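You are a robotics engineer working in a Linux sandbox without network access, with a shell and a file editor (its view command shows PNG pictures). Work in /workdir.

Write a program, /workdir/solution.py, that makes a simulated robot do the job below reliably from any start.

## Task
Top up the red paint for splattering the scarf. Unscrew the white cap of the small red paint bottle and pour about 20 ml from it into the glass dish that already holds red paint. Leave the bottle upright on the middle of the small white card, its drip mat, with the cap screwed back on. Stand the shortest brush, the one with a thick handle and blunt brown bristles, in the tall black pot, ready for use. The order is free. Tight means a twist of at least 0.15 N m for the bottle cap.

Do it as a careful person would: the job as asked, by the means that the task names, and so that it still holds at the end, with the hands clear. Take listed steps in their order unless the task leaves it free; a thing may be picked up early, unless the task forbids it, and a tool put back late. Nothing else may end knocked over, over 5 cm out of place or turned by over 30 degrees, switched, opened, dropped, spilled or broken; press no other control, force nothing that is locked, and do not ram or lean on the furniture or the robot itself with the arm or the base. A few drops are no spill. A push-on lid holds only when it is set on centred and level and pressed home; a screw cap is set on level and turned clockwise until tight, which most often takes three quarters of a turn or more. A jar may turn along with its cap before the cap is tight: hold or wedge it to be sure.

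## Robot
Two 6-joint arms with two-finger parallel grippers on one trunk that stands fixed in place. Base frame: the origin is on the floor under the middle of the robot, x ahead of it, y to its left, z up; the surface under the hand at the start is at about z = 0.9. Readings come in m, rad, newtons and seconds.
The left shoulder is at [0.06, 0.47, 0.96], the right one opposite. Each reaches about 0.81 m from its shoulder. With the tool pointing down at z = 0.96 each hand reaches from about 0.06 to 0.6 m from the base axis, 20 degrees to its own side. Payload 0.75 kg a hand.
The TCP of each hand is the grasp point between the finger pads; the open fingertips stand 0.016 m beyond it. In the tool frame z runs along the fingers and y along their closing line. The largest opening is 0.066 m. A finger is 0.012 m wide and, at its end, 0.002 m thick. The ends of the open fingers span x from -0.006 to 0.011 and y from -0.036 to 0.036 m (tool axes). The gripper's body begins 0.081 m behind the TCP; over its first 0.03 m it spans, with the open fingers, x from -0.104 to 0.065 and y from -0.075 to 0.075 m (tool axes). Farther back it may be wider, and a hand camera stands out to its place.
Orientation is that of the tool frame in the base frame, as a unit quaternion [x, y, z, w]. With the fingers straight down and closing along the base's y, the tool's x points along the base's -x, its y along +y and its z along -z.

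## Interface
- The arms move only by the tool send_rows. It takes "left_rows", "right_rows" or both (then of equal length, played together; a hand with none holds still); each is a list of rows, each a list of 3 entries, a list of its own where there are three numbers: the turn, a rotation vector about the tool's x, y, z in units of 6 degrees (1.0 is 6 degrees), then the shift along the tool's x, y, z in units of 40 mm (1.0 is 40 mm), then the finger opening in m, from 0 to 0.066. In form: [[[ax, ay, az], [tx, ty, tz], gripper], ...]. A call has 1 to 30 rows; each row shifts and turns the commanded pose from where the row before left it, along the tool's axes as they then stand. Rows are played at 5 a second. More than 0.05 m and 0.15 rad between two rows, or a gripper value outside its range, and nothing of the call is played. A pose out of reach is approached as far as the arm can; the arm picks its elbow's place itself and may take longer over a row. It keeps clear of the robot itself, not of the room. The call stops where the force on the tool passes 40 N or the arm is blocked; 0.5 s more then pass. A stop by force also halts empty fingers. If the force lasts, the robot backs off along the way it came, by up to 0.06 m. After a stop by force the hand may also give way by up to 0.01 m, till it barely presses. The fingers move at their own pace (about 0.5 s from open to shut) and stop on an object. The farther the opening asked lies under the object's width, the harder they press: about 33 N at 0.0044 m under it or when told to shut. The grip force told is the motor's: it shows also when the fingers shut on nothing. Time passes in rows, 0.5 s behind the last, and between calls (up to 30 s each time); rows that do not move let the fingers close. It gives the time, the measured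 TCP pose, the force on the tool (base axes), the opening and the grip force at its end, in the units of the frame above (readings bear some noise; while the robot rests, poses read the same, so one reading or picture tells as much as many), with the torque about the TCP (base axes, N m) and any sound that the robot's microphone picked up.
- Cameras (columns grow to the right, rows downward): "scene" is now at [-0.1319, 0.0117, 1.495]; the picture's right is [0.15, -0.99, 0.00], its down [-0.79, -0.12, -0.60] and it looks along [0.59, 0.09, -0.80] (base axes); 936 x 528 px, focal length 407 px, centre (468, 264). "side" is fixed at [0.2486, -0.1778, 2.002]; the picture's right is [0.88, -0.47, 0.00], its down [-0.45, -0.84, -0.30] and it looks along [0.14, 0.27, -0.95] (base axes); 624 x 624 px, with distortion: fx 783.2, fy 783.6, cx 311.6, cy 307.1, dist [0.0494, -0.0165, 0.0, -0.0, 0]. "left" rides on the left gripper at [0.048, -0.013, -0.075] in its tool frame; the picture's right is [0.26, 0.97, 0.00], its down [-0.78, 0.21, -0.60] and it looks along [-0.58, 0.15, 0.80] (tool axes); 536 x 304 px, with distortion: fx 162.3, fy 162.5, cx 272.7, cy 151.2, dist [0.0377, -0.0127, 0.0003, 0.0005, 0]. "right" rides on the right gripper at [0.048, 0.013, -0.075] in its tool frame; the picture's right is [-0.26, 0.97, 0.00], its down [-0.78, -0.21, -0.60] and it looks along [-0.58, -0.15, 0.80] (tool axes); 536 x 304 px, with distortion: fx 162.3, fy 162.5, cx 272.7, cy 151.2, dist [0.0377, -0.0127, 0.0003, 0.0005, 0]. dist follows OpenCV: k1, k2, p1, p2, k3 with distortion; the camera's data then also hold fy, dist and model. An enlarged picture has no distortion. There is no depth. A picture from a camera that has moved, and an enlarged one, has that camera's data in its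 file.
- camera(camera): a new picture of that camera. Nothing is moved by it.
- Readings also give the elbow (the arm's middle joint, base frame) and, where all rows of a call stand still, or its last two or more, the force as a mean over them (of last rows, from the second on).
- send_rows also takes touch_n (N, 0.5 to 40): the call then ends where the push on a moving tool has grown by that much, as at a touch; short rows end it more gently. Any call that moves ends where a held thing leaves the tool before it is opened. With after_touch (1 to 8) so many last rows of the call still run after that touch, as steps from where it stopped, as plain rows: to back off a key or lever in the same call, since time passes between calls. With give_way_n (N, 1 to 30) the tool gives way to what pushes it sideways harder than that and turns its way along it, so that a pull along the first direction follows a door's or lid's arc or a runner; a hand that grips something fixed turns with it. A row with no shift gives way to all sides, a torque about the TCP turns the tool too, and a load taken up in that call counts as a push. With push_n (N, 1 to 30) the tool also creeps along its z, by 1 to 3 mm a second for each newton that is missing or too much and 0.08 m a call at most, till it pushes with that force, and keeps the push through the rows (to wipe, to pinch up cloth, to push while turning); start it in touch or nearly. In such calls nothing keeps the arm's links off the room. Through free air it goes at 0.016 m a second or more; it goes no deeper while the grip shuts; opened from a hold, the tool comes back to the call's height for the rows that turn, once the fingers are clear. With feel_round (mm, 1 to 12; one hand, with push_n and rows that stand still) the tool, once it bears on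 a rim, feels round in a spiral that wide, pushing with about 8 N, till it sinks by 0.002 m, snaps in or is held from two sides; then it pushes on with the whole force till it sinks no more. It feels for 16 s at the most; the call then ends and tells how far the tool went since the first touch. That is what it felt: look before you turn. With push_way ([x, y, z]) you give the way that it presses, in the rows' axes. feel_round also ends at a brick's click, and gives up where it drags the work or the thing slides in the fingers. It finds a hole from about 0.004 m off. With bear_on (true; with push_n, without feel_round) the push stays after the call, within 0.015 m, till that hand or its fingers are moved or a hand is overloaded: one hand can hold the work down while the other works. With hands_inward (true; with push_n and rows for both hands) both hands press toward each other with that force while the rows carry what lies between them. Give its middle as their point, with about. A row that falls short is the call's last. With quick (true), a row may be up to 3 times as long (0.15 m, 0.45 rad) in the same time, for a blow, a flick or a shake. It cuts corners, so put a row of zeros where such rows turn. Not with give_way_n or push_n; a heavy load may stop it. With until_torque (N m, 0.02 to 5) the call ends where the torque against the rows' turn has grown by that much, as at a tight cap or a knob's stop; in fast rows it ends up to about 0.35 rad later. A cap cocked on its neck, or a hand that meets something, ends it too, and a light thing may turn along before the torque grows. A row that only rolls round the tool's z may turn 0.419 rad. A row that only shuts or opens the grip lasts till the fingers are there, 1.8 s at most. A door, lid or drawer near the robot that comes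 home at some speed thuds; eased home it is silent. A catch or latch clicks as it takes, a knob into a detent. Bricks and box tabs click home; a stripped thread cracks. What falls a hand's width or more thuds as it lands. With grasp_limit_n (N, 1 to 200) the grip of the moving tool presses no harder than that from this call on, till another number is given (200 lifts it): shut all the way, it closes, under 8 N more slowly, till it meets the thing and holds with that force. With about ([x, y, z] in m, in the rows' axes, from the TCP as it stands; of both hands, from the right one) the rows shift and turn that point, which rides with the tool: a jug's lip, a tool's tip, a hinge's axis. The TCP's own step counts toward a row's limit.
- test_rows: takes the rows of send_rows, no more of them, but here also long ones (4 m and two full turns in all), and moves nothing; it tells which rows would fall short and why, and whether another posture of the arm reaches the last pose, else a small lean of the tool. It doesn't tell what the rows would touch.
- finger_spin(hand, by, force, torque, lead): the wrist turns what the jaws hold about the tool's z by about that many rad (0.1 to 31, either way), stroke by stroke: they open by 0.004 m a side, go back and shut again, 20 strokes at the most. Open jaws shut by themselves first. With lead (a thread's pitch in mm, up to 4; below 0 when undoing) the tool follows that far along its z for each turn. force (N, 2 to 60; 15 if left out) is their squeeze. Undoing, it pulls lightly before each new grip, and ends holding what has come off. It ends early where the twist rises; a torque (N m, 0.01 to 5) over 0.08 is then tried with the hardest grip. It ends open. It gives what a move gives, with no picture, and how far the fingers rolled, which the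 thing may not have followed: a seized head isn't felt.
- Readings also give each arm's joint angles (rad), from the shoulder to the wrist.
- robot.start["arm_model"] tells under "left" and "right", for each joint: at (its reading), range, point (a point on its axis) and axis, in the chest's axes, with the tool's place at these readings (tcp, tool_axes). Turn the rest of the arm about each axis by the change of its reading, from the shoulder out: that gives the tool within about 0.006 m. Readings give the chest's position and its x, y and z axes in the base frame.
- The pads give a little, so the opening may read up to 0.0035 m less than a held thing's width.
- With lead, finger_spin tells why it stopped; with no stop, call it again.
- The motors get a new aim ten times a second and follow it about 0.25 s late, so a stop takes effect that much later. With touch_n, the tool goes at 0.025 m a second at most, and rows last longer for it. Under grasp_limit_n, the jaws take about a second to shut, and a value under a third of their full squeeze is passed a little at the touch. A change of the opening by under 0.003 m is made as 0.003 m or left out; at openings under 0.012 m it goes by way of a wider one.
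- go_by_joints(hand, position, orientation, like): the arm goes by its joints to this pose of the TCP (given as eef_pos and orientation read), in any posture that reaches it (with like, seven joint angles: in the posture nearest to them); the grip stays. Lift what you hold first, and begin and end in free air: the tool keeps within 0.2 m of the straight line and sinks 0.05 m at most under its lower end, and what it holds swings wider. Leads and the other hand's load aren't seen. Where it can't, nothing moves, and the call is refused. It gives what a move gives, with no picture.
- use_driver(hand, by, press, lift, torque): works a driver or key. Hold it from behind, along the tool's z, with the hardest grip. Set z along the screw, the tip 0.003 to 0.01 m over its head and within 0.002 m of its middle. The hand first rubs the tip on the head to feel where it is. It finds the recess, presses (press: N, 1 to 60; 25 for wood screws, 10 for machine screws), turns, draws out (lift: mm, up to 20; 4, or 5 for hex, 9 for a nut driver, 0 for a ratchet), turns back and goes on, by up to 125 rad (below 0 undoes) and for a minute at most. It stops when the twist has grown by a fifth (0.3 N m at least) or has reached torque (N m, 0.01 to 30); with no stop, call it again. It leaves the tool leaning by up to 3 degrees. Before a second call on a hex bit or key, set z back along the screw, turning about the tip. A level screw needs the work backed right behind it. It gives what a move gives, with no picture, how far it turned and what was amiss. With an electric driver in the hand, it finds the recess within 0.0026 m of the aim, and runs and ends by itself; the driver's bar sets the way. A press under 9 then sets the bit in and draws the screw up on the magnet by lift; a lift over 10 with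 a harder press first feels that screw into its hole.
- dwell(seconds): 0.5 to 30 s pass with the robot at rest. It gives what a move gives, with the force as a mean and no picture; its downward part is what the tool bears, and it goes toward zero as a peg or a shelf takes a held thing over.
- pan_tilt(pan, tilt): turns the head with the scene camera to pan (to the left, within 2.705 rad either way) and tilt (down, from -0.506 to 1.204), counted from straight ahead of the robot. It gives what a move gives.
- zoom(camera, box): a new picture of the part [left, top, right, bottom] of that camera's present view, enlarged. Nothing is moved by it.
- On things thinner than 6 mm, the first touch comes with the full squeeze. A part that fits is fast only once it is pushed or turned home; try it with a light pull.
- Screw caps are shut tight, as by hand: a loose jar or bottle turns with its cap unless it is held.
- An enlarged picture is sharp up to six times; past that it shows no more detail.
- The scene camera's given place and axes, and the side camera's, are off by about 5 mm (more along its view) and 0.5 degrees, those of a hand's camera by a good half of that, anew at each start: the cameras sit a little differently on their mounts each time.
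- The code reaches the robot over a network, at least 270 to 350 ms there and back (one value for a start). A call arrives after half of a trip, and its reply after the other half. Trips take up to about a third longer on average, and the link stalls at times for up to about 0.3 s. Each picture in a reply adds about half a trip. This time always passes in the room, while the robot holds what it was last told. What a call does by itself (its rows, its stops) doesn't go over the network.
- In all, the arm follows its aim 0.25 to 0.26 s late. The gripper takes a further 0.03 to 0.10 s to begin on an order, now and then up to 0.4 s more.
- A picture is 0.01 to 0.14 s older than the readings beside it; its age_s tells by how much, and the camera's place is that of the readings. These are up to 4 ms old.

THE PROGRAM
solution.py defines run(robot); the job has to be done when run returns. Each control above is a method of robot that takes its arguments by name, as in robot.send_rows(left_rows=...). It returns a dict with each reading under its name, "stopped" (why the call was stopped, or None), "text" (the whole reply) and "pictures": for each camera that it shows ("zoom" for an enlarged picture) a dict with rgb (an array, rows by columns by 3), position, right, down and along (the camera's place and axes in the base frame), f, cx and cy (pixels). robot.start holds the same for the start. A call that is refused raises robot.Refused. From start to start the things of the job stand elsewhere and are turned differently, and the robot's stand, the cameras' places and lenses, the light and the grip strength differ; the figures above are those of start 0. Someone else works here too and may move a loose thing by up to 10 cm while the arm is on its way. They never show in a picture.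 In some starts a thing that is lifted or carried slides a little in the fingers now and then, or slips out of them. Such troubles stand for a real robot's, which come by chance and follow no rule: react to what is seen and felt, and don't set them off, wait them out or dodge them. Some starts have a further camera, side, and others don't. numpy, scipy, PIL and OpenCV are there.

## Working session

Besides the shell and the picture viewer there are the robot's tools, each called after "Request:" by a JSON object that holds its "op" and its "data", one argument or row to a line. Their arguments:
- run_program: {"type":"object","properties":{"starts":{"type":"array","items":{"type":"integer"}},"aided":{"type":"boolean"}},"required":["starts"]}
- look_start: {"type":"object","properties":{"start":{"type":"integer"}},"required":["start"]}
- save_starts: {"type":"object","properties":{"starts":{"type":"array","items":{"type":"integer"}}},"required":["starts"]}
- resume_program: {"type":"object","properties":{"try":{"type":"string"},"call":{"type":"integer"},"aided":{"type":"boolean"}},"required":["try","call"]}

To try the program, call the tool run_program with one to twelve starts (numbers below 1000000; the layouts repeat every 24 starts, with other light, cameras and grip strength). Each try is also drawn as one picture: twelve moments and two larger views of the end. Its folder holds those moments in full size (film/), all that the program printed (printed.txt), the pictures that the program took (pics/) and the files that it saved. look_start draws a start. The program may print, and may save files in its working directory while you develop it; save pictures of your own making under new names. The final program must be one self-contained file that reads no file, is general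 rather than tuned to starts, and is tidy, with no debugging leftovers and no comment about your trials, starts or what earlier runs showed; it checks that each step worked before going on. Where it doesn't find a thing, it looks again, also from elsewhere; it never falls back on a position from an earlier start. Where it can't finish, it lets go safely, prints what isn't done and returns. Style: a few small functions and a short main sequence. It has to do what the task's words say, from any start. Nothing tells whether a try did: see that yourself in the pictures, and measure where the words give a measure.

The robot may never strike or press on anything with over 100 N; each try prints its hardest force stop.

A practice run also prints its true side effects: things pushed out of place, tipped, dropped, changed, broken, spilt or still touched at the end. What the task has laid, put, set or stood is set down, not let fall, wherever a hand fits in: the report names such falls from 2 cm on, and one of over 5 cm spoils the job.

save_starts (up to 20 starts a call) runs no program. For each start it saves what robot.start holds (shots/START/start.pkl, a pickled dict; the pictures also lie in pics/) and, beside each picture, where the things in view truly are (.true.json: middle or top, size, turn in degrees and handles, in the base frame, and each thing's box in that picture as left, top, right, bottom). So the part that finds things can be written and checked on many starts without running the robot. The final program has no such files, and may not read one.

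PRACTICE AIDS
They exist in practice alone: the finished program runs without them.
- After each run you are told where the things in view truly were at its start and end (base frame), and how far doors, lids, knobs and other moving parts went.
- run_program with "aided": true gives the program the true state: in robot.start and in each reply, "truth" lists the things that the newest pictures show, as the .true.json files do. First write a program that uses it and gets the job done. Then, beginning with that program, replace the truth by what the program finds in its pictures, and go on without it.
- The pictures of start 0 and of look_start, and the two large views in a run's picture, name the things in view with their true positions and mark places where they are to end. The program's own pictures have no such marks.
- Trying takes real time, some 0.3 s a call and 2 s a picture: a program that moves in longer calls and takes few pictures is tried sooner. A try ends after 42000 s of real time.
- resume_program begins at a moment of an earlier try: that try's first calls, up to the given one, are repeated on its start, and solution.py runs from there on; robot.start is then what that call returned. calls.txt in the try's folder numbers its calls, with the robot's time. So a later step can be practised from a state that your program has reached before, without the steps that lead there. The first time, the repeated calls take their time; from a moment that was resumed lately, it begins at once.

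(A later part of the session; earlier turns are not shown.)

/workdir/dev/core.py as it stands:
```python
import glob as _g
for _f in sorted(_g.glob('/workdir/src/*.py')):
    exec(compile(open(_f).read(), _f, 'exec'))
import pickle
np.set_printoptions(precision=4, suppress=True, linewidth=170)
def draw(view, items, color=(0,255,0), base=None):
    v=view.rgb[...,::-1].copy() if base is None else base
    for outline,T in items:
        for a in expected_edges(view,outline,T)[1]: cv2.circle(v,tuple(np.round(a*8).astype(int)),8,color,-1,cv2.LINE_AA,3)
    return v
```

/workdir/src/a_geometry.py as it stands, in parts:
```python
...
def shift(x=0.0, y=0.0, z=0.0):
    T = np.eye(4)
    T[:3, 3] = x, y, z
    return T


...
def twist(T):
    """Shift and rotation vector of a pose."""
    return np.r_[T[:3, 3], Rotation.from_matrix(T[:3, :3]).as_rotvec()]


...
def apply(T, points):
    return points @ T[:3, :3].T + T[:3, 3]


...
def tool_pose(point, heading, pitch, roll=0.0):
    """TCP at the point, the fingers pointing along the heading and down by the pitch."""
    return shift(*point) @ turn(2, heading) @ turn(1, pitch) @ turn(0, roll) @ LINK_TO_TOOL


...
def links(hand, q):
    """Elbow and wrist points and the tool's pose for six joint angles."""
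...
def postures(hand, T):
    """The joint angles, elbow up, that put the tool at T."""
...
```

```bash
cd /workdir; cat > dev/t4.py <<'E'
from core import *
L=pickle.load(open('runs/008_start0/log.pkl','rb'))
T0=tool_pose([.33,-.1,1.15],50*DEG,90*DEG); q0=postures('right',T0)[0]
for l in L[:28]+L[53:79]+L[131:]:
    W=links('right',q0+l[2])[2]
    print(l[0],((l[3]-l[2])*1e3).round().astype(int),((l[4][:3,3]-W[:3,3])*1e3).round(1),(twist(l[4]@inv(W))[3:]/DEG).round(1),l[5])
E
python dev/t4.py; grep -n "right" runs/008_start0/calls.txt | head -5
```

```text
go [-5 13 -1  0  6 -3] [ 2.  -0.3 -5.4] [-0.8  0.5 -0.1] [-13.5, -18.4, -15.6]
0 [ -4  18 -13   0  13  -2] [ 2.2  0.1 -5. ] [-0.8  0.5 -0.1] [-3.8, -7.7, -3.1]
0 [  0  18 -13   0  13   4] [ 1.2  0.8 -4.8] [-0.8  0.5 -0.3] [-8.6, -11.6, -8.6]
0 [ -1  23 -20   0  16   2] [ 1.6  0.8 -5.2] [-0.9  0.6 -0.3] [-12.1, -19.1, -15.2]
0 [ -1  23 -22   0  18   2] [ 1.2  0.9 -5.3] [-0.9  0.5 -0.3] [-9.9, -15.0, -11.4]
0 [  0  23 -22   0  18   2] [ 1.6  0.9 -5.2] [-0.9  0.6 -0.3] [-11.0, -17.2, -12.1]
0 [ -3  25 -15   3   9   2] [ 2.5  2.  -7.4] [-0.7  0.7 -0.2] [7.4, 7.5, 9.0]
0 [ 1 25  1  0  2  2] [  2.7   3.3 -11.4] [-1.2  0.8 -0.1] [10.3, 12.7, 11.4]
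0 [-1 25  4 -2 -1  2] [  2.9   3.5 -12.3] [-1.3  0.8 -0.3] [10.2, 13.8, 12.3]
0 [ 1 23  8 -2 -1  2] [  2.7   3.6 -12.6] [-1.4  0.8 -0.2] [7.4, 8.7, 7.6]
0 [ 1 23  8 -2 -3  2] [  2.5   3.7 -12.7] [-1.4  0.8 -0.2] [5.4, 7.4, 5.6]
0 [ 4 23  3 -2  1  2] [  1.    4.1 -11.3] [-1.3  0.8 -0. ] [-9.6, -12.7, -12.3]
0 [ 7 23 -1 -2  4 -2] [  0.    4.3 -10. ] [-1.2  0.7  0.3] [4.3, 7.7, 7.4]
0 [ 5 23  8 -2 -1 -2] [  0.8   4.5 -12.4] [-1.5  1.   0.2] [9.8, 14.4, 13.0]
0 [ 6 23 18 -3 -6 -2] [  1.2   5.  -15. ] [-1.6  1.   0.2] [11.7, 18.3, 14.1]
0 [ 6 23 13 -3 -3 -2] [  0.9   4.5 -13.4] [-1.6  0.9  0.3] [-7.6, -10.3, -12.6]
0 [ 2 23 11  2 -3 -2] [  1.3   4.1 -13.4] [-1.3  1.1  0.2] [10.1, 15.7, 12.3]
0 [ 1 22 13  2 -3 -2] [  2.2   3.7 -13.2] [-1.3  1.2  0.1] [8.0, 11.8, 9.3]
0 [ 1 22 11  2 -3 -2] [  2.1   3.6 -12.8] [-1.3  1.1  0.1] [-9.3, -10.7, -12.7]
0 [  0  22 -15   2  15  -2] [ 0.4  1.5 -5.9] [-0.9  0.7  0.2] [-8.8, -11.3, -9.3]
0 [  1  22 -15   2  15  -2] [-0.2  2.  -6. ] [-0.9  0.8  0.2] [-2.2, -1.5, 0.1]
0 [  1  23 -25   2  22  -2] [ 0.1  1.1 -4.3] [-0.8  0.6  0.1] [-14.9, -16.9, -15.0]
0 [  2  23 -25   2  20  -3] [-0.2  1.7 -4.5] [-0.8  0.6  0.2] [-10.8, -13.7, -9.4]
0 [ -1  23 -25   2  20  -3] [ 1.   0.8 -4.5] [-0.8  0.6  0.1] [-11.2, -15.9, -12.5]
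0 [ -2  25 -25   2  20  -3] [ 1.7  0.6 -5.3] [-0.8  0.7  0. ] [2.4, 1.0, 4.6]
0 [ -3  25 -20   2  16   0] [ 2.4  0.8 -6.7] [-0.9  0.7 -0.1] [2.9, 3.7, 4.7]
0 [-3 25 -3  2  2  0] [  3.5   2.7 -11.1] [-1.1  0.9 -0.2] [10.5, 13.0, 11.4]
1 [-3 19  1  2  1  0] [ 2.7  2.1 -9.1] [-0.9  0.8 -0.2] [2.7, 2.4, 2.3]
2 [ -1  13  43   0 -20  -2] [  3.1   3.6 -16.8] [-1.5  1.2 -0. ] [12.8, 16.4, 12.1]
2 [ -1  13  40   0 -22  -2] [  3.1   3.7 -16. ] [-1.3  1.1 -0. ] [2.7, 2.9, -0.1]
2 [-1 13 27  0 -8 -2] [  2.    2.1 -12.5] [-1.3  1.   0.1] [-9.8, -14.1, -13.7]
2 [-1 13 22  0 -8 -2] [  2.    2.2 -11.6] [-1.2  0.9  0.1] [-3.7, -5.4, -3.0]
2 [-1 13 19  0 -8 -2] [  2.    2.3 -10.7] [-1.   0.7 -0. ] [-3.0, -3.5, -4.6]
2 [ -1  13  18   0 -13  -2] [  2.6   3.1 -10.6] [-0.7  0.6  0.1] [8.4, 11.8, 11.4]
2 [-1 13  6  0  1 -2] [ 1.2  1.4 -7.3] [-0.8  0.6 -0. ] [-13.0, -18.8, -15.3]
2 [-1 13 13  0 -6 -2] [ 2.1  2.3 -9.4] [-0.8  0.7  0.1] [6.5, 10.4, 9.9]
2 [-1 13 15  0 -6 -2] [ 1.9  2.3 -9.9] [-0.8  0.7 -0. ] [4.1, 6.5, 7.3]
2 [-1 13 17  0 -8 -2] [  1.9   2.4 -10.3] [-0.9  0.8  0.1] [2.2, 3.4, 5.5]
2 [-1 13 20  0 -6 -2] [  1.8   2.  -11. ] [-1.2  0.9 -0. ] [-9.7, -14.3, -13.4]
2 [-1 15  2  0  4 -2] [ 1.5  1.3 -7.1] [-0.8  0.7 -0.1] [-12.6, -19.1, -14.7]
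2 [-1 15  3  0  4 -2] [ 1.4  1.3 -7.7] [-0.9  0.8 -0. ] [-12.1, -16.5, -14.0]
2 [ -1  16  22   0 -10  -2] [  2.7   2.9 -12.6] [-1.2  0.9  0.1] [0.2, 1.5, -0.8]
2 [-1 15 11  0 -1 -2] [ 1.9  1.9 -9.7] [-1.1  0.8  0.1] [-12.2, -16.6, -14.8]
2 [-1 16 12  0 -3 -2] [  2.1   2.1 -10.3] [-1.1  0.8  0.1] [6.0, 7.7, 8.1]
2 [-1 15  0  0  4 -2] [ 1.4  1.4 -6.6] [-0.8  0.6  0.1] [-13.7, -18.2, -15.8]
2 [-1 15 -1  0  8 -2] [ 1.2  1.  -6.5] [-1.   0.7  0.1] [-13.5, -17.7, -14.9]
2 [ -1  16  20   0 -10  -2] [  2.7   3.3 -12.2] [-1.1  0.8  0.1] [8.6, 10.3, 8.3]
2 [-1 16 16  0 -4 -2] [  2.4   2.6 -11.1] [-1.2  0.9  0.1] [-10.6, -14.1, -13.6]
2 [-1 16  8  0  1 -2] [ 1.7  1.8 -9.2] [-1.1  0.9  0.1] [4.0, 3.7, 4.8]
2 [-1 16 22  0 -8 -2] [  2.7   2.9 -12.7] [-1.2  1.   0.1] [8.8, 13.4, 12.8]
2 [ -1  16  22   0 -11  -2] [  3.1   3.3 -13. ] [-1.2  0.9  0.1] [10.0, 13.8, 11.4]
2 [-1 16 12  0 -6 -2] [  2.6   2.5 -10.4] [-0.9  0.8  0.1] [6.6, 9.4, 8.9]
2 [ -1  16  25   0 -13  -2] [  3.1   3.4 -13.5] [-1.2  0.8 -0. ] [1.7, 3.2, 1.2]
2 [ -1  16  22   0 -11  -2] [  3.    3.2 -12.6] [-1.2  0.9 -0. ] [-3.2, -4.0, -5.6]
5 [  1  25  29  -2 -15  -5] [  3.9   4.7 -18.1] [-1.7  1.2  0.2] [14.9, 19.3, 14.3]
5 [  1  23  22  -2 -10  -1] [  3.2   4.3 -16.5] [-1.7  1.1 -0.1] [2.0, 2.0, -1.4]
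5 [  1  23  22  -2 -10  -4] [  3.2   4.3 -16.4] [-1.7  1.1  0.1] [4.6, 5.2, 2.8]
5 [  1  23  22  -2 -10  -7] [  3.1   4.3 -16.3] [-1.7  1.1  0.2] [5.1, 6.5, 3.1]
5 [  1  23  20  -2 -10  -6] [  3.1   4.1 -15.6] [-1.5  1.1  0.3] [7.5, 8.4, 6.6]
5 [  1  23  20  -2 -10  -7] [  3.2   4.1 -15.5] [-1.5  1.1  0.3] [7.2, 9.6, 7.1]
5 [  1  22  20  -2 -10 -10] [  3.2   4.1 -15.5] [-1.5  1.1  0.5] [6.3, 9.0, 5.0]
5 [ 1 22  4  3  1 -5] [  1.8   3.4 -10.9] [-1.1  1.   0.3] [-11.3, -15.5, -13.7]
5 [ 1 22  1  3  4 -1] [  1.3   3.1 -10. ] [-1.   0.9  0.1] [-6.1, -7.0, -7.7]
5 [ 1 22 -1  3  4 -1] [ 1.3  3.2 -9.7] [-1.   0.9  0.1] [-4.5, -5.3, -5.5]
5 [ 1 22 -1  2  4  2] [ 1.3  3.2 -9.7] [-1.   0.8 -0. ] [-3.0, -5.3, -3.3]
5 [ 1 23 -3  2  2  5] [ 1.5  3.3 -9.7] [-1.   0.8 -0.2] [2.6, 5.2, 4.7]
5 [  1  23  37   2 -18   1] [  3.4   5.4 -20.1] [-1.8  1.4 -0.1] [15.0, 22.3, 14.4]
5 [  1  22  27   2 -13   4] [  2.8   5.1 -17.3] [-1.5  1.3 -0.2] [-2.6, -2.1, -6.9]
5 [  1  22  27   2 -13   7] [  2.8   5.  -17.1] [-1.5  1.3 -0.4] [5.6, 9.1, 4.3]
5 [  1  22  20   2 -10   5] [  2.8   4.5 -15. ] [-1.3  1.2 -0.2] [-2.6, -2.3, -4.3]
5 [  1  22  20   2 -10   8] [  2.8   4.5 -14.9] [-1.3  1.2 -0.4] [4.8, 8.1, 5.1]
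5 [ 1 22 20 -3 -8  4] [  3.1   3.5 -14.5] [-1.6  0.9 -0.5] [-7.1, -11.6, -12.9]
5 [ 1 22 18  2 -8  3] [  2.6   4.1 -14.3] [-1.4  1.  -0.3] [-6.3, -8.5, -11.1]
5 [ 1 22 18  2 -8  6] [  2.6   4.1 -14. ] [-1.4  1.  -0.4] [-6.2, -8.9, -8.9]
5 [ 1 20 11  2 -1  6] [  2.    3.1 -11.9] [-1.3  1.1 -0.5] [-9.6, -13.1, -11.9]
5 [ 1 20  6  2  4  3] [  1.7   2.4 -10.8] [-1.3  1.1 -0.1] [0.9, 1.8, 1.9]
5 [ 1 20  1  2  4 -1] [ 1.6  2.6 -9.6] [-1.1  0.9  0.1] [-11.5, -16.2, -14.2]
5 [ 1 22 -1  2  4 -4] [ 1.6  2.5 -9.3] [-1.1  0.9  0.2] [3.5, 6.0, 6.7]
5 [ 1 22 11  2 -4 -2] [  2.7   3.5 -12.5] [-1.2  1.   0.1] [9.4, 13.3, 12.2]
5 [ 1 22 13  2 -6 -5] [  2.6   3.4 -12.6] [-1.2  1.   0.2] [9.5, 12.0, 10.0]
```

```bash
cd /workdir; cat > solution.py <<'E'
import sys; sys.path.insert(0,'/workdir/dev')
from core import *
def rp(r,h):
    T=shift(*r[h+'_eef_pos']); T[:3,:3]=Rotation.from_quat(r[h+'_orientation']).as_matrix(); return T
def run(robot):
    h='right'; T=tool_pose([.33,-.1,1.15],50*DEG,90*DEG); q=postures(h,T)[0]
    r=robot.go_by_joints(hand='left',position=[.25,.5,1.16],orientation=[0,1,0,0])
    r=robot.go_by_joints(hand=h,position=T[:3,3].tolist(),orientation=Rotation.from_matrix(T[:3,:3]).as_quat().tolist(),like=np.insert(q,2,0).tolist())
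    def rec(tag):
        q=postures(h,T)[0]
        print(tag,((np.delete(r[h+'_joint angles'],2)-q)*1e3).round().astype(int),(apply(inv(T),rp(r,h)[:3,3])*1e3).round(1),r[h+'_ft_force'],r['time_s'])
    rec('go')
    Z=[[0,0,0],[0,0,0],.066]
    for i in range(6): r=robot.send_rows(right_rows=[Z]); rec('zero')
    for i in range(3): r=robot.send_rows(right_rows=[[[0,0,0],[0,0,0],.03+.01*i]]*3); rec('grip')
    for i in range(3): r=robot.send_rows(left_rows=[[[0,0,0],[0,0,.1],.066]]); rec('other')
    for ax in (2,0,1):
      for d,n in ((1,1),(3,1),(10,1),(10,5),(30,5)):
        for s in (1,1,-1,-1):
            v=np.zeros(3); v[ax]=s*d*MM
            r=robot.send_rows(right_rows=[[[0,0,0],(v/n/.04).tolist(),.066]]*n); T=T@shift(*v); rec(f'ax{ax} {s*d} n{n}')
    for i in range(3): r=robot.dwell(seconds=10); rec('dwell')
E
```

```text
(no output)
```

Request:
{"op": "run_program", "data": {
  "starts": [0]
}}

```text
start 0: the program crashed; ended at 99 s after 72 calls; force stops 0; side effects: none; picture: runs/009_start0/film.png
truly, at the start (base frame, m): paint bottle middle [0.501, 0.1, 0.948], turned -90.0 degrees; red paint dish middle [0.494, 0.255, 0.918], turned 154.0 degrees; blank gift card middle [0.425, 0.11, 0.9], turned 0.0 degrees; stencil brush middle [0.272, 0.103, 0.907], turned 101.0 degrees; brush pot middle [0.448, -0.097, 0.962], turned -63.0 degrees; bottle cap middle [0.502, 0.1, 0.988], turned -90.0 degrees
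truly, at the end (base frame, m): paint bottle middle [0.501, 0.1, 0.948], turned -90.0 degrees; red paint dish middle [0.494, 0.255, 0.918], turned 154.0 degrees; blank gift card middle [0.425, 0.11, 0.9], turned 0.0 degrees; stencil brush middle [0.272, 0.103, 0.907], turned 101.0 degrees; brush pot middle [0.448, -0.097, 0.962], turned -63.0 degrees; bottle cap middle [0.502, 0.1, 0.988], turned -90.0 degrees; yellow paint dish middle [0.631, -0.062, 0.918], turned 70.0 degrees
.2] [-13.6, -19.0, -16.5] 59.9
ax0 10 n5 [-1 42  1  0  2 -1] [-7.1 -0.6 18.6] [17.9, 24.0, 15.9] 61.8
ax0 10 n5 [-2 45 -9  0  8 -3] [-7.1 -1.  17.3] [16.9, 22.1, 15.3] 63.6
ax0 -10 n5 [-1  3 17  0 -5 -1] [-1.1 -0.6  6. ] [-15.0, -19.3, -17.3] 65.5
ax0 -10 n5 [  1  -4  32  -2 -13   0] [-0.4 -0.3  5.8] [-13.4, -18.9, -16.5] 67.4
ax0 30 n5 [-3 38  4  0  0  0] [-6.5 -0.6 17.5] [16.3, 21.4, 14.9] 69.4
ax0 30 n5 [-3 41 -9  0  6 -3] [-6.9 -0.6 13.9] [13.0, 16.8, 12.1] 71.2
ax0 -30 n5 [ 3  0 22  0 -7  3] [0.7 0.8 5.6] [-13.7, -17.0, -15.6] 73.0
ax0 -30 n5 [  2  -6  32  -2 -11   4] [0.2 1.  5.4] [-14.6, -19.5, -16.3] 74.9
ax1 1 n1 [-1  9  5 -2  1  2] [-0.9  0.1  4.9] [-12.9, -19.3, -16.3] 76.0
ax1 1 n1 [-3 13 -7 -2  7  0] [-1.  -0.9  4.4] [-8.1, -11.3, -7.8] 77.2
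ax1 -1 n1 [-1 14 -9 -2  8  2] [-1.1  0.2  4.5] [-3.9, -5.9, -2.6] 78.3
ax1 -1 n1 [  2  15 -10  -2   9   4] [-1.2  1.1  4.5] [-5.8, -9.6, -5.7] 79.3
ax1 3 n1 [-5 14  1 -2  2 -2] [-1.9 -2.2  6.3] [3.3, 4.5, 6.6] 80.4
ax1 3 n1 [-4 11 -1 -2  3 -4] [-1.4 -1.7  4.8] [-10.0, -14.7, -9.6] 81.5
ax1 -3 n1 [ 2 14 -4 -2  6  5] [-1.6  1.1  5.2] [-7.5, -9.0, -6.7] 82.6
ax1 -3 n1 [  2  18 -13  -2  11   4] [-1.6  0.6  4.9] [-3.7, -4.4, -2.9] 83.6
ax1 10 n1 [-4  9  7 -2  0 -3] [-2.  -2.2  6.4] [5.2, 7.3, 8.8] 84.6
ax1 10 n1 [-3  0 20 -2 -6 -3] [-0.8 -1.7  4.9] [-12.3, -18.7, -15.2] 85.7
ax1 -10 n1 [  1  20 -17  -2  12   5] [-1.6  0.5  4.3] [2.0, 3.3, 6.6] 86.8
ax1 -10 n1 [  2  29 -13  -2  11   4] [-3.6  1.   9.3] [7.9, 11.8, 11.3] 87.8
ax1 10 n5 [-4 20 13 -2 -2 -2] [-3.6 -1.5 11.7] [-3.2, -5.8, -6.1] 89.6
ax1 10 n5 [-1 14 -1 -2  1 -1] [-2.2 -0.5  5.7] [-11.9, -19.3, -15.1] 91.5
ax1 -10 n5 [ 3 27 -3 -2  3  7] [-4.2  2.  11.4] [8.6, 12.6, 12.0] 93.3
ax1 -10 n5 [  4  36 -13  -2   8   5] [-5.3  1.8 13. ] [6.2, 9.0, 6.1] 95.2
ax1 30 n5 [ -1  -4  42  -2 -16  -2] [-1.5 -1.   7.8] [-1.0, -2.2, -0.2] 97.1
Traceback (most recent call last):
  File "solution.py", line 21, in run
    r=robot.send_rows(right_rows=[[[0,0,0],(v/n/.04).tolist(),.066]]*n); T=T@shift(*v); rec(f'ax{ax} {s*d} n{n}')
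                                                                                        ~~~^^^^^^^^^^^^^^^^^^^^^^
  File "solution.py", line 10, in rec
    q=postures(h,T)[0]
      ~~~~~~~~~~~~~^^^
IndexError: list index out of range
```

```bash
cd /workdir; cat runs/009_start0/printed.txt
```

```text
go [-5  3 17  0 -3 -2] [-0.3 -1.8  5.6] [-12.7, -17.3, -13.8] 4.4
zero [-3  4 17  0 -3  0] [-0.4 -1.5  5.6] [-10.6, -15.6, -11.3] 5.5
zero [-3  4 17  0 -3  0] [-0.4 -1.5  5.6] [-9.4, -13.4, -9.1] 6.5
zero [-3  4 15  0 -3  0] [-0.5 -1.4  5.6] [-8.0, -12.5, -7.9] 7.5
zero [-3  4 15  0 -3  0] [-0.6 -1.3  5.6] [-7.7, -11.9, -7.2] 8.5
zero [-3  4 15  0 -3  0] [-1.  -1.4  5.5] [-7.3, -11.8, -7.4] 9.6
zero [-3  4 15  0 -3  0] [-1.1 -1.3  5.5] [-6.8, -10.1, -6.1] 10.7
grip [ -3  25 -11   0  11   0] [-2.7 -1.1  8. ] [7.2, 8.9, 10.9] 12.4
grip [-1 25 11  0 -3  0] [-4.7 -0.9 14.1] [-4.6, -9.3, -10.7] 14.1
grip [ -1  25  22   0 -11   0] [-5.8 -0.7 16.4] [14.4, 17.9, 13.7] 15.7
other [ -1  23  22   0 -11   0] [-5.8 -0.6 16.4] [13.3, 16.4, 11.8] 16.7
other [ -1  23  22   0 -11   0] [-5.7 -0.6 16.4] [12.2, 16.2, 10.5] 17.8
other [ -1  23  24   0 -11   0] [-5.6 -0.5 16.3] [11.2, 15.1, 11.2] 18.9
ax2 1 n1 [-1 30 15  0 -8  0] [-6.1 -0.4 17.3] [14.9, 19.7, 13.3] 20.4
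ax2 1 n1 [-1 36 -1  0  2  0] [-6.  -0.5 16.3] [14.1, 18.6, 13.0] 21.6
ax2 -1 n1 [-1 27 26  0 -9  0] [-5.5 -0.1 18.4] [-3.4, -5.9, -10.4] 22.7
ax2 -1 n1 [ -1  18  25   0 -10   0] [-4.4 -0.4 14.8] [-7.1, -10.1, -12.8] 23.8
ax2 3 n1 [-1 38  2  0  3  0] [-6.5 -0.1 18.2] [17.1, 22.8, 15.4] 24.9
ax2 3 n1 [ -1  48 -11   0   9   0] [-7.1 -0.2 18.9] [17.4, 24.0, 16.0] 25.9
ax2 -3 n1 [-1 30 14  0 -4  0] [-5.3 -0.3 17.5] [-4.8, -6.7, -11.1] 27.1
ax2 -3 n1 [-1 10 15  0 -3  0] [-1.9 -0.4  8.1] [-11.4, -16.4, -13.5] 28.1
ax2 10 n1 [ -1  51 -17   0  13   0] [-7.2  0.  18.6] [18.6, 23.3, 14.7] 29.1
ax2 10 n1 [-1 45 -4  0  3  0] [-6.4  0.1 19.2] [17.6, 22.9, 14.3] 30.2
ax2 -10 n1 [ 1  7 21  0 -6  0] [-1.5 -0.3  8.6] [-11.5, -16.7, -14.4] 31.2
ax2 -10 n1 [ 1  6 10  0 -1  0] [-0.9 -0.3  4.9] [-13.1, -18.4, -15.7] 32.3
ax2 10 n5 [ 1 45 -5  0  6  0] [-6.7  0.4 19.5] [19.2, 24.2, 15.9] 34.2
ax2 10 n5 [ 1 43  1  0  2  0] [-6.1  0.2 19.5] [18.0, 24.5, 14.5] 36.1
ax2 -10 n5 [ 1  7 14  0 -5  0] [-0.9 -0.2  6.2] [-14.5, -20.4, -16.0] 37.9
ax2 -10 n5 [  1  -8  39   0 -15   0] [-0.2 -0.2  5.8] [-13.7, -20.8, -16.5] 39.8
ax2 30 n5 [ 1 43 -1  0  3  0] [-5.8  0.1 18.8] [17.7, 22.4, 12.9] 41.7
ax2 30 n5 [ 1 44 -6  0  7  0] [-4.7  0.  18.6] [15.0, 21.2, 10.7] 43.5
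ax2 -30 n5 [ 1  3 20  0 -7  0] [ 0.2 -0.2  6.4] [-14.1, -18.9, -14.1] 45.3
ax2 -30 n5 [ 1 11  3 -2  1  0] [-1.8 -0.   5.9] [-14.1, -18.6, -15.7] 47.1
ax0 1 n1 [  0  24 -21  -2  11   0] [-3.  -0.   5.7] [-8.8, -12.6, -10.0] 48.2
ax0 1 n1 [  0  36 -24  -2  13   0] [-4.8 -0.1 10.1] [9.4, 12.1, 12.0] 49.2
ax0 -1 n1 [ 0 26 -5 -2  5  0] [-3.8 -0.2 10.2] [1.2, 1.2, 1.3] 50.3
ax0 -1 n1 [ 1 15 15 -2 -4  0] [-2.8 -0.2 10.2] [0.2, -0.2, 0.4] 51.3
ax0 3 n1 [ 0 44 -3 -2  4  0] [-7.2  0.1 19.3] [17.0, 23.3, 15.8] 52.4
ax0 3 n1 [ 0 40  6  0 -1 -1] [-7.4  0.  20. ] [17.4, 23.6, 16.0] 53.4
ax0 -3 n1 [  0  14  39  -2 -17   0] [-3.8 -0.1 16.1] [-7.3, -9.5, -12.2] 54.6
ax0 -3 n1 [ 1  3 20 -2 -8  0] [-1.1 -0.2  5.5] [-13.6, -18.1, -15.4] 55.6
ax0 10 n1 [ -1  49 -13   0   6  -1] [-8.5 -0.2 18.9] [16.4, 22.3, 15.2] 56.6
ax0 10 n1 [-2 41  4  0 -1 -3] [-7.4 -1.  18.6] [15.5, 22.4, 15.7] 57.8
ax0 -10 n1 [-1  2 20  0 -8 -1] [-0.5 -0.9  6.1] [-14.9, -18.1, -16.0] 58.8
ax0 -10 n1 [  1  -6  34  -2 -13   0] [-0.3 -0.2  6.2] [-13.6, -19.0, -16.5] 59.9
ax0 10 n5 [-1 42  1  0  2 -1] [-7.1 -0.6 18.6] [17.9, 24.0, 15.9] 61.8
ax0 10 n5 [-2 45 -9  0  8 -3] [-7.1 -1.  17.3] [16.9, 22.1, 15.3] 63.6
ax0 -10 n5 [-1  3 17  0 -5 -1] [-1.1 -0.6  6. ] [-15.0, -19.3, -17.3] 65.5
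ax0 -10 n5 [  1  -4  32  -2 -13   0] [-0.4 -0.3  5.8] [-13.4, -18.9, -16.5] 67.4
ax0 30 n5 [-3 38  4  0  0  0] [-6.5 -0.6 17.5] [16.3, 21.4, 14.9] 69.4
ax0 30 n5 [-3 41 -9  0  6 -3] [-6.9 -0.6 13.9] [13.0, 16.8, 12.1] 71.2
ax0 -30 n5 [ 3  0 22  0 -7  3] [0.7 0.8 5.6] [-13.7, -17.0, -15.6] 73.0
ax0 -30 n5 [  2  -6  32  -2 -11   4] [0.2 1.  5.4] [-14.6, -19.5, -16.3] 74.9
ax1 1 n1 [-1  9  5 -2  1  2] [-0.9  0.1  4.9] [-12.9, -19.3, -16.3] 76.0
ax1 1 n1 [-3 13 -7 -2  7  0] [-1.  -0.9  4.4] [-8.1, -11.3, -7.8] 77.2
ax1 -1 n1 [-1 14 -9 -2  8  2] [-1.1  0.2  4.5] [-3.9, -5.9, -2.6] 78.3
ax1 -1 n1 [  2  15 -10  -2   9   4] [-1.2  1.1  4.5] [-5.8, -9.6, -5.7] 79.3
ax1 3 n1 [-5 14  1 -2  2 -2] [-1.9 -2.2  6.3] [3.3, 4.5, 6.6] 80.4
ax1 3 n1 [-4 11 -1 -2  3 -4] [-1.4 -1.7  4.8] [-10.0, -14.7, -9.6] 81.5
ax1 -3 n1 [ 2 14 -4 -2  6  5] [-1.6  1.1  5.2] [-7.5, -9.0, -6.7] 82.6
ax1 -3 n1 [  2  18 -13  -2  11   4] [-1.6  0.6  4.9] [-3.7, -4.4, -2.9] 83.6
ax1 10 n1 [-4  9  7 -2  0 -3] [-2.  -2.2  6.4] [5.2, 7.3, 8.8] 84.6
ax1 10 n1 [-3  0 20 -2 -6 -3] [-0.8 -1.7  4.9] [-12.3, -18.7, -15.2] 85.7
ax1 -10 n1 [  1  20 -17  -2  12   5] [-1.6  0.5  4.3] [2.0, 3.3, 6.6] 86.8
ax1 -10 n1 [  2  29 -13  -2  11   4] [-3.6  1.   9.3] [7.9, 11.8, 11.3] 87.8
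ax1 10 n5 [-4 20 13 -2 -2 -2] [-3.6 -1.5 11.7] [-3.2, -5.8, -6.1] 89.6
ax1 10 n5 [-1 14 -1 -2  1 -1] [-2.2 -0.5  5.7] [-11.9, -19.3, -15.1] 91.5
ax1 -10 n5 [ 3 27 -3 -2  3  7] [-4.2  2.  11.4] [8.6, 12.6, 12.0] 93.3
ax1 -10 n5 [  4  36 -13  -2   8   5] [-5.3  1.8 13. ] [6.2, 9.0, 6.1] 95.2
ax1 30 n5 [ -1  -4  42  -2 -16  -2] [-1.5 -1.   7.8] [-1.0, -2.2, -0.2] 97.1
Traceback (most recent call last):
  File "solution.py", line 21, in run
    r=robot.send_rows(right_rows=[[[0,0,0],(v/n/.04).tolist(),.066]]*n); T=T@shift(*v); rec(f'ax{ax} {s*d} n{n}')
                                                                                        ~~~^^^^^^^^^^^^^^^^^^^^^^
  File "solution.py", line 10, in rec
    q=postures(h,T)[0]
      ~~~~~~~~~~~~~^^^
IndexError: list index out of range
```

```bash
cd /workdir; cat > solution.py <<'E'
import sys; sys.path.insert(0,'/workdir/dev')
from core import *
def rp(r,h):
    T=shift(*r[h+'_eef_pos']); T[:3,:3]=Rotation.from_quat(r[h+'_orientation']).as_matrix(); return T
def run(robot):
  r=robot.go_by_joints(hand='left',position=[.25,.5,1.16],orientation=[0,1,0,0])
  for h,T in (('right',tool_pose([.28,-.12,1.04],50*DEG,90*DEG)),('left',tool_pose([.28,0.05,1.04],-20*DEG,0*DEG))):
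    q=min(postures(h,T),key=lambda q:abs(q[3])); print(q)
    r=robot.go_by_joints(hand=h,position=T[:3,3].tolist(),orientation=Rotation.from_matrix(T[:3,:3]).as_quat().tolist(),like=np.insert(q,2,0).tolist())
    def rec(tag):
        q=min(postures(h,T),key=lambda q:abs(q[3]))
        print(tag,((np.delete(r[h+'_joint angles'],2)-q)*1e3).round().astype(int),(apply(inv(T),rp(r,h)[:3,3])*1e3).round(1),r[h+'_ft_force'])
    rec('go')
    send=lambda rows,**k: robot.send_rows(**{h+'_rows':rows},**k)
    for i in range(4): r=send([[[0,0,0],[0,0,0],.03+.01*i]]*3); rec('grip')
    for ax in (2,0):
      for d,n in ((1,1),(3,1),(10,2),(30,5)):
        for s in (1,1,-1,-1):
            v=np.zeros(3); v[ax]=s*d*MM
            r=send([[[0,0,0],(v/n/.04).tolist(),.066]]*n); T=T@shift(*v); rec(f'ax{ax} {s*d} n{n}')
    for i in range(2): r=robot.dwell(seconds=10); rec('dwell')
    r=robot.go_by_joints(hand=h,position=[.25,-.5*SIGN[h],1.16],orientation=[0,1,0,0])
E
```

```text
(no output)
```

Request:
{"op": "run_program", "data": {
  "starts": [9]
}}

```text
start 9: the program ran to its end; ended at 157 s after 81 calls; force stops 0; side effects: none; picture: runs/010_start9/film.png
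truly, at the start (base frame, m): paint bottle middle [0.601, -0.15, 0.948], turned -90.0 degrees; red paint dish middle [0.568, 0.05, 0.918], turned -84.0 degrees; blank gift card middle [0.525, -0.14, 0.9], turned 0.0 degrees; stencil brush middle [0.529, -0.193, 0.907], turned -177.0 degrees; brush pot middle [0.583, -0.344, 0.962], turned 6.0 degrees; bottle cap middle [0.602, -0.15, 0.988], turned -90.0 degrees
truly, at the end (base frame, m): paint bottle middle [0.601, -0.15, 0.948], turned -90.0 degrees; red paint dish middle [0.568, 0.05, 0.918], turned -84.0 degrees; blank gift card middle [0.525, -0.14, 0.9], turned 0.0 degrees; stencil brush middle [0.529, -0.193, 0.907], turned -177.0 degrees; brush pot middle [0.583, -0.344, 0.962], turned 6.0 degrees
]
[ 1.4793  0.2341  2.0573  1.2692 -1.2447 -0.8002]
go [-4  3 -1  0 11  6] [ 2.3 -0.2  1.5] [2.0, -3.9, 4.8]
grip [-4  3  2  0  9  6] [3.1 0.4 1.1] [2.7, -0.6, 5.4]
grip [-2  3  2  0  8  2] [3.5 0.4 0.9] [1.5, 0.9, 5.0]
grip [-2  5  2  0  6  2] [3.4 0.7 0.8] [1.8, 0.3, 4.9]
grip [-2  5  4  3  4  2] [4.  1.3 0.7] [1.2, 3.3, 2.6]
ax2 1 n1 [0 6 5 4 0 2] [ 4.8  1.2 -0.3] [0.8, 4.2, 3.4]
ax2 1 n1 [ 3  7  5  6 -2  2] [ 5.3  1.1 -1.4] [-2.5, 9.4, 2.5]
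ax2 -1 n1 [0 8 3 4 0 2] [ 5.3  1.  -0.4] [0.4, 3.6, 3.8]
ax2 -1 n1 [-2  9  2  3  2  2] [5.3 0.9 0.6] [1.1, 4.1, 3.1]
ax2 3 n1 [ 3  6  7  8 -4  2] [ 5.3  1.6 -1.6] [-2.6, 10.1, 2.2]
ax2 3 n1 [ 4  7 12  8 -6  2] [ 6.4  2.1 -2.6] [-3.8, 12.4, 0.7]
ax2 -3 n1 [-4 11  6  3  0  2] [6.2 1.9 0.6] [-0.1, 6.7, 1.5]
ax2 -3 n1 [-2 14  1  0  2  2] [ 6.1 -0.1  1.3] [2.2, -3.5, 3.4]
ax2 10 n2 [ 3  6 11  7 -4  2] [ 6.   2.3 -1.9] [-2.4, 12.1, 1.3]
ax2 10 n2 [ 4  5 14  7 -6  3] [ 6.7  2.9 -2.4] [-3.2, 12.2, 1.5]
ax2 -10 n2 [-4 17 -5  0  5  2] [ 7.  -0.9  2. ] [2.2, -7.8, 1.1]
ax2 -10 n2 [-2 28 -3  0  4  2] [11.5 -1.7  2.2] [2.9, -10.3, -1.7]
ax2 30 n5 [ 3  6 11  7 -4  4] [ 6.5  2.2 -1.8] [-3.7, 13.2, 1.3]
ax2 30 n5 [ 5  6 12  9 -6  5] [ 6.9  1.5 -2.7] [-5.8, 13.7, 2.2]
ax2 -30 n5 [-2 39 -3  1  3  1] [18.  -2.1  2.4] [3.8, -13.9, -5.5]
ax2 -30 n5 [-2 37 -1  0  6 -1] [15.6 -2.   2.2] [3.8, -15.4, -5.4]
ax0 1 n1 [-2 33  0  3  5 -2] [14.9 -1.6  1.8] [2.4, -13.0, -4.9]
ax0 1 n1 [-2 30 -1  4  4 -2] [13.8 -1.3  1.6] [2.2, -10.2, -3.1]
ax0 -1 n1 [-2 33  0  3  3  1] [14.8 -1.2  1.6] [2.6, -11.0, -4.5]
ax0 -1 n1 [-2 35  2  2  2  4] [15.7 -1.2  1.4] [2.7, -9.4, -5.0]
ax0 3 n1 [-1 28 -1  5  4 -3] [12.6 -1.1  1.3] [2.4, -10.7, -1.9]
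ax0 3 n1 [-1 19 -4  8  4 -4] [ 9.3 -0.8  1.1] [1.9, -6.1, 0.9]
ax0 -3 n1 [-1 26  1  5  1  2] [12.6 -0.4  1.2] [1.7, -6.6, -3.6]
ax0 -3 n1 [-1 33  4  2 -1  2] [15.6 -0.3  1.2] [1.4, -5.9, -6.5]
ax0 10 n2 [-1 10 -3  8  4 -4] [ 5.3 -0.   0.8] [1.6, -5.5, 4.5]
ax0 10 n2 [-1  2 -1  8  4 -5] [2.3 0.5 0. ] [1.7, -2.2, 6.1]
ax0 -10 n2 [-1 27  7  1 -1  3] [13.5  0.5  0.1] [-1.3, 2.6, -3.9]
ax0 -10 n2 [-1 37 11  2 -3  2] [19.3  0.9  0.2] [-0.5, 2.1, -9.7]
ax0 30 n5 [ 1  4 -3  9  3 -5] [2.2 0.5 0. ] [1.3, -3.4, 7.0]
ax0 30 n5 [ 3  3 -3  9  4 -5] [ 2.4 -0.2 -0.3] [0.9, -3.4, 4.7]
ax0 -30 n5 [ 1 39  9  2 -4  2] [19.   1.2 -0.7] [-0.6, 1.6, -9.3]
ax0 -30 n5 [-1 38  9  0 -1  2] [19.1  0.2  0.2] [-1.2, 0.7, -9.2]
dwell [-1 33  4  2  1  2] [15.6 -0.7  0.6] [0.0, -3.0, -5.7]
dwell [-1 30  2  2  1  2] [14.  -0.8  0.7] [0.3, -4.2, -4.2]
```

```bash
cd /workdir; cat runs/010_start9/printed.txt | head -42
```

```text
[ 1.0096  0.1833  1.4018 -0.      1.5565  0.137 ]
go [-3  7 -6  0 10  8] [-0.1 -1.4  1. ] [3.5, 2.1, 5.9]
grip [-1  9  1  0  4 -1] [ 0.3 -0.7  3.6] [-0.3, -2.8, 2.3]
grip [-1  9  1  0  4 -1] [ 0.3 -0.5  3.8] [-1.2, -2.5, 2.4]
grip [-1  9  1  0  4 -1] [ 0.4 -0.5  4. ] [-0.4, -3.0, 2.2]
grip [-1  9  1  0  4 -1] [ 0.5 -0.2  4.3] [-0.6, -3.0, 1.3]
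ax2 1 n1 [-1 11 -2  0  7 -1] [ 0.5 -0.2  3.4] [-0.8, -3.5, 2.1]
ax2 1 n1 [-1 11 -5  0  9 -1] [ 0.2 -0.1  2.6] [1.9, 0.4, 5.8]
ax2 -1 n1 [-1 11  0  0  6 -1] [ 0.3 -0.5  3.9] [1.5, 1.8, 4.5]
ax2 -1 n1 [-1 11  3  0  3 -1] [ 0.4 -0.5  5.1] [-2.9, -6.7, -2.3]
ax2 3 n1 [ 1 11 -7  0  6 -1] [-0.6  0.1  2.5] [2.4, 3.9, 7.7]
ax2 3 n1 [ 1 10 -7  0  9  1] [-0.4  0.   1.9] [2.1, 2.5, 6.7]
ax2 -3 n1 [ 1 11  2  0 -1  1] [-0.1  0.1  5.2] [-2.1, -3.7, -2.2]
ax2 -3 n1 [ 1 11 12  0 -1  1] [ 1.3 -0.   8.1] [-7.1, -11.8, -7.8]
ax2 10 n2 [ 1 10 -5  0  7  1] [0.2 0.1 3.1] [3.3, 5.1, 6.4]
ax2 10 n2 [ 1  8 -3  0  6 -1] [0.5 0.3 2.6] [2.7, 3.7, 6.6]
ax2 -10 n2 [ 1 11 13  0 -2  1] [1.8 0.  8.3] [-7.2, -13.4, -7.8]
ax2 -10 n2 [ 1 12 13  0 -1  1] [ 1.5 -0.1  8.8] [-6.8, -10.9, -8.2]
ax2 30 n5 [ 1  5 -4  0  7  1] [0.2 0.2 1. ] [2.2, 2.3, 6.5]
ax2 30 n5 [ 1  7 -6  0  8  1] [-0.   0.3  1. ] [1.4, 1.9, 5.8]
ax2 -30 n5 [ 1 23 11  0 -2  1] [ 1.4 -0.  12.4] [-4.6, -7.7, -7.7]
ax2 -30 n5 [ 1 28 13 -2 -1  1] [ 0.4  0.  15.7] [-3.4, -5.6, -7.9]
ax0 1 n1 [ 1 31  7 -2  0  1] [-0.5 -0.  14.9] [0.8, 1.1, -4.6]
ax0 1 n1 [ 1 35  3 -2  1  0] [-1.5 -0.  14.6] [0.6, 2.2, -4.1]
ax0 -1 n1 [ 1 31  5 -2  0  1] [-0.6  0.  14.4] [1.3, 1.1, -3.7]
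ax0 -1 n1 [ 1 28 10 -2  1  1] [ 0.3  0.  14.2] [-1.4, -2.0, -6.3]
ax0 3 n1 [ 0 36 -4 -2  4  0] [-2.7 -0.1 14. ] [8.7, 14.3, 4.3]
ax0 3 n1 [-1 39 -4 -2  6 -1] [-2.6 -0.3 14.5] [9.6, 16.5, 5.5]
ax0 -3 n1 [ 0 28 10 -2  2  0] [ 0.4 -0.3 14.5] [0.8, 2.0, -2.0]
ax0 -3 n1 [ 1 18 15 -2 -1  1] [ 1.5  0.1 11.6] [-5.8, -9.0, -7.3]
ax0 10 n2 [-1 39 -6 -2  6  0] [-2.8 -0.3 14.3] [10.1, 15.9, 5.3]
ax0 10 n2 [-1 40 -9 -2  8 -1] [-2.7 -0.4 13.4] [10.9, 15.9, 5.5]
ax0 -10 n2 [ 3  5 15 -2 -1  3] [2.6 0.4 6.6] [-8.5, -13.5, -7.6]
ax0 -10 n2 [ 4  5 13 -2 -1  4] [2.7 1.2 5.6] [-9.3, -13.3, -7.1]
ax0 30 n5 [-1 38 -6 -2  6 -1] [-2.8 -0.7 13. ] [10.3, 14.6, 4.7]
ax0 30 n5 [-2 35 -3 -2  4 -1] [-2.3 -0.3 11.4] [8.3, 13.0, 5.4]
ax0 -30 n5 [ 5  5 13 -2 -3  4] [2.3 0.7 5.8] [-8.7, -11.8, -7.2]
ax0 -30 n5 [ 4  7 12 -2 -1  4] [1.9 1.2 6.1] [-9.3, -13.3, -8.0]
dwell [ 2 11  5 -2  1  4] [0.4 0.6 5.5] [-2.3, -2.7, 0.1]
dwell [ 2 12  5 -2  1  4] [0.6 0.5 6.2] [-1.8, -2.2, 0.6]
[ 1.4793  0.2341  2.0573  1.2692 -1.2447 -0.8002]
go [-4  3 -1  0 11  6] [ 2.3 -0.2  1.5] [2.0, -3.9, 4.8]
```

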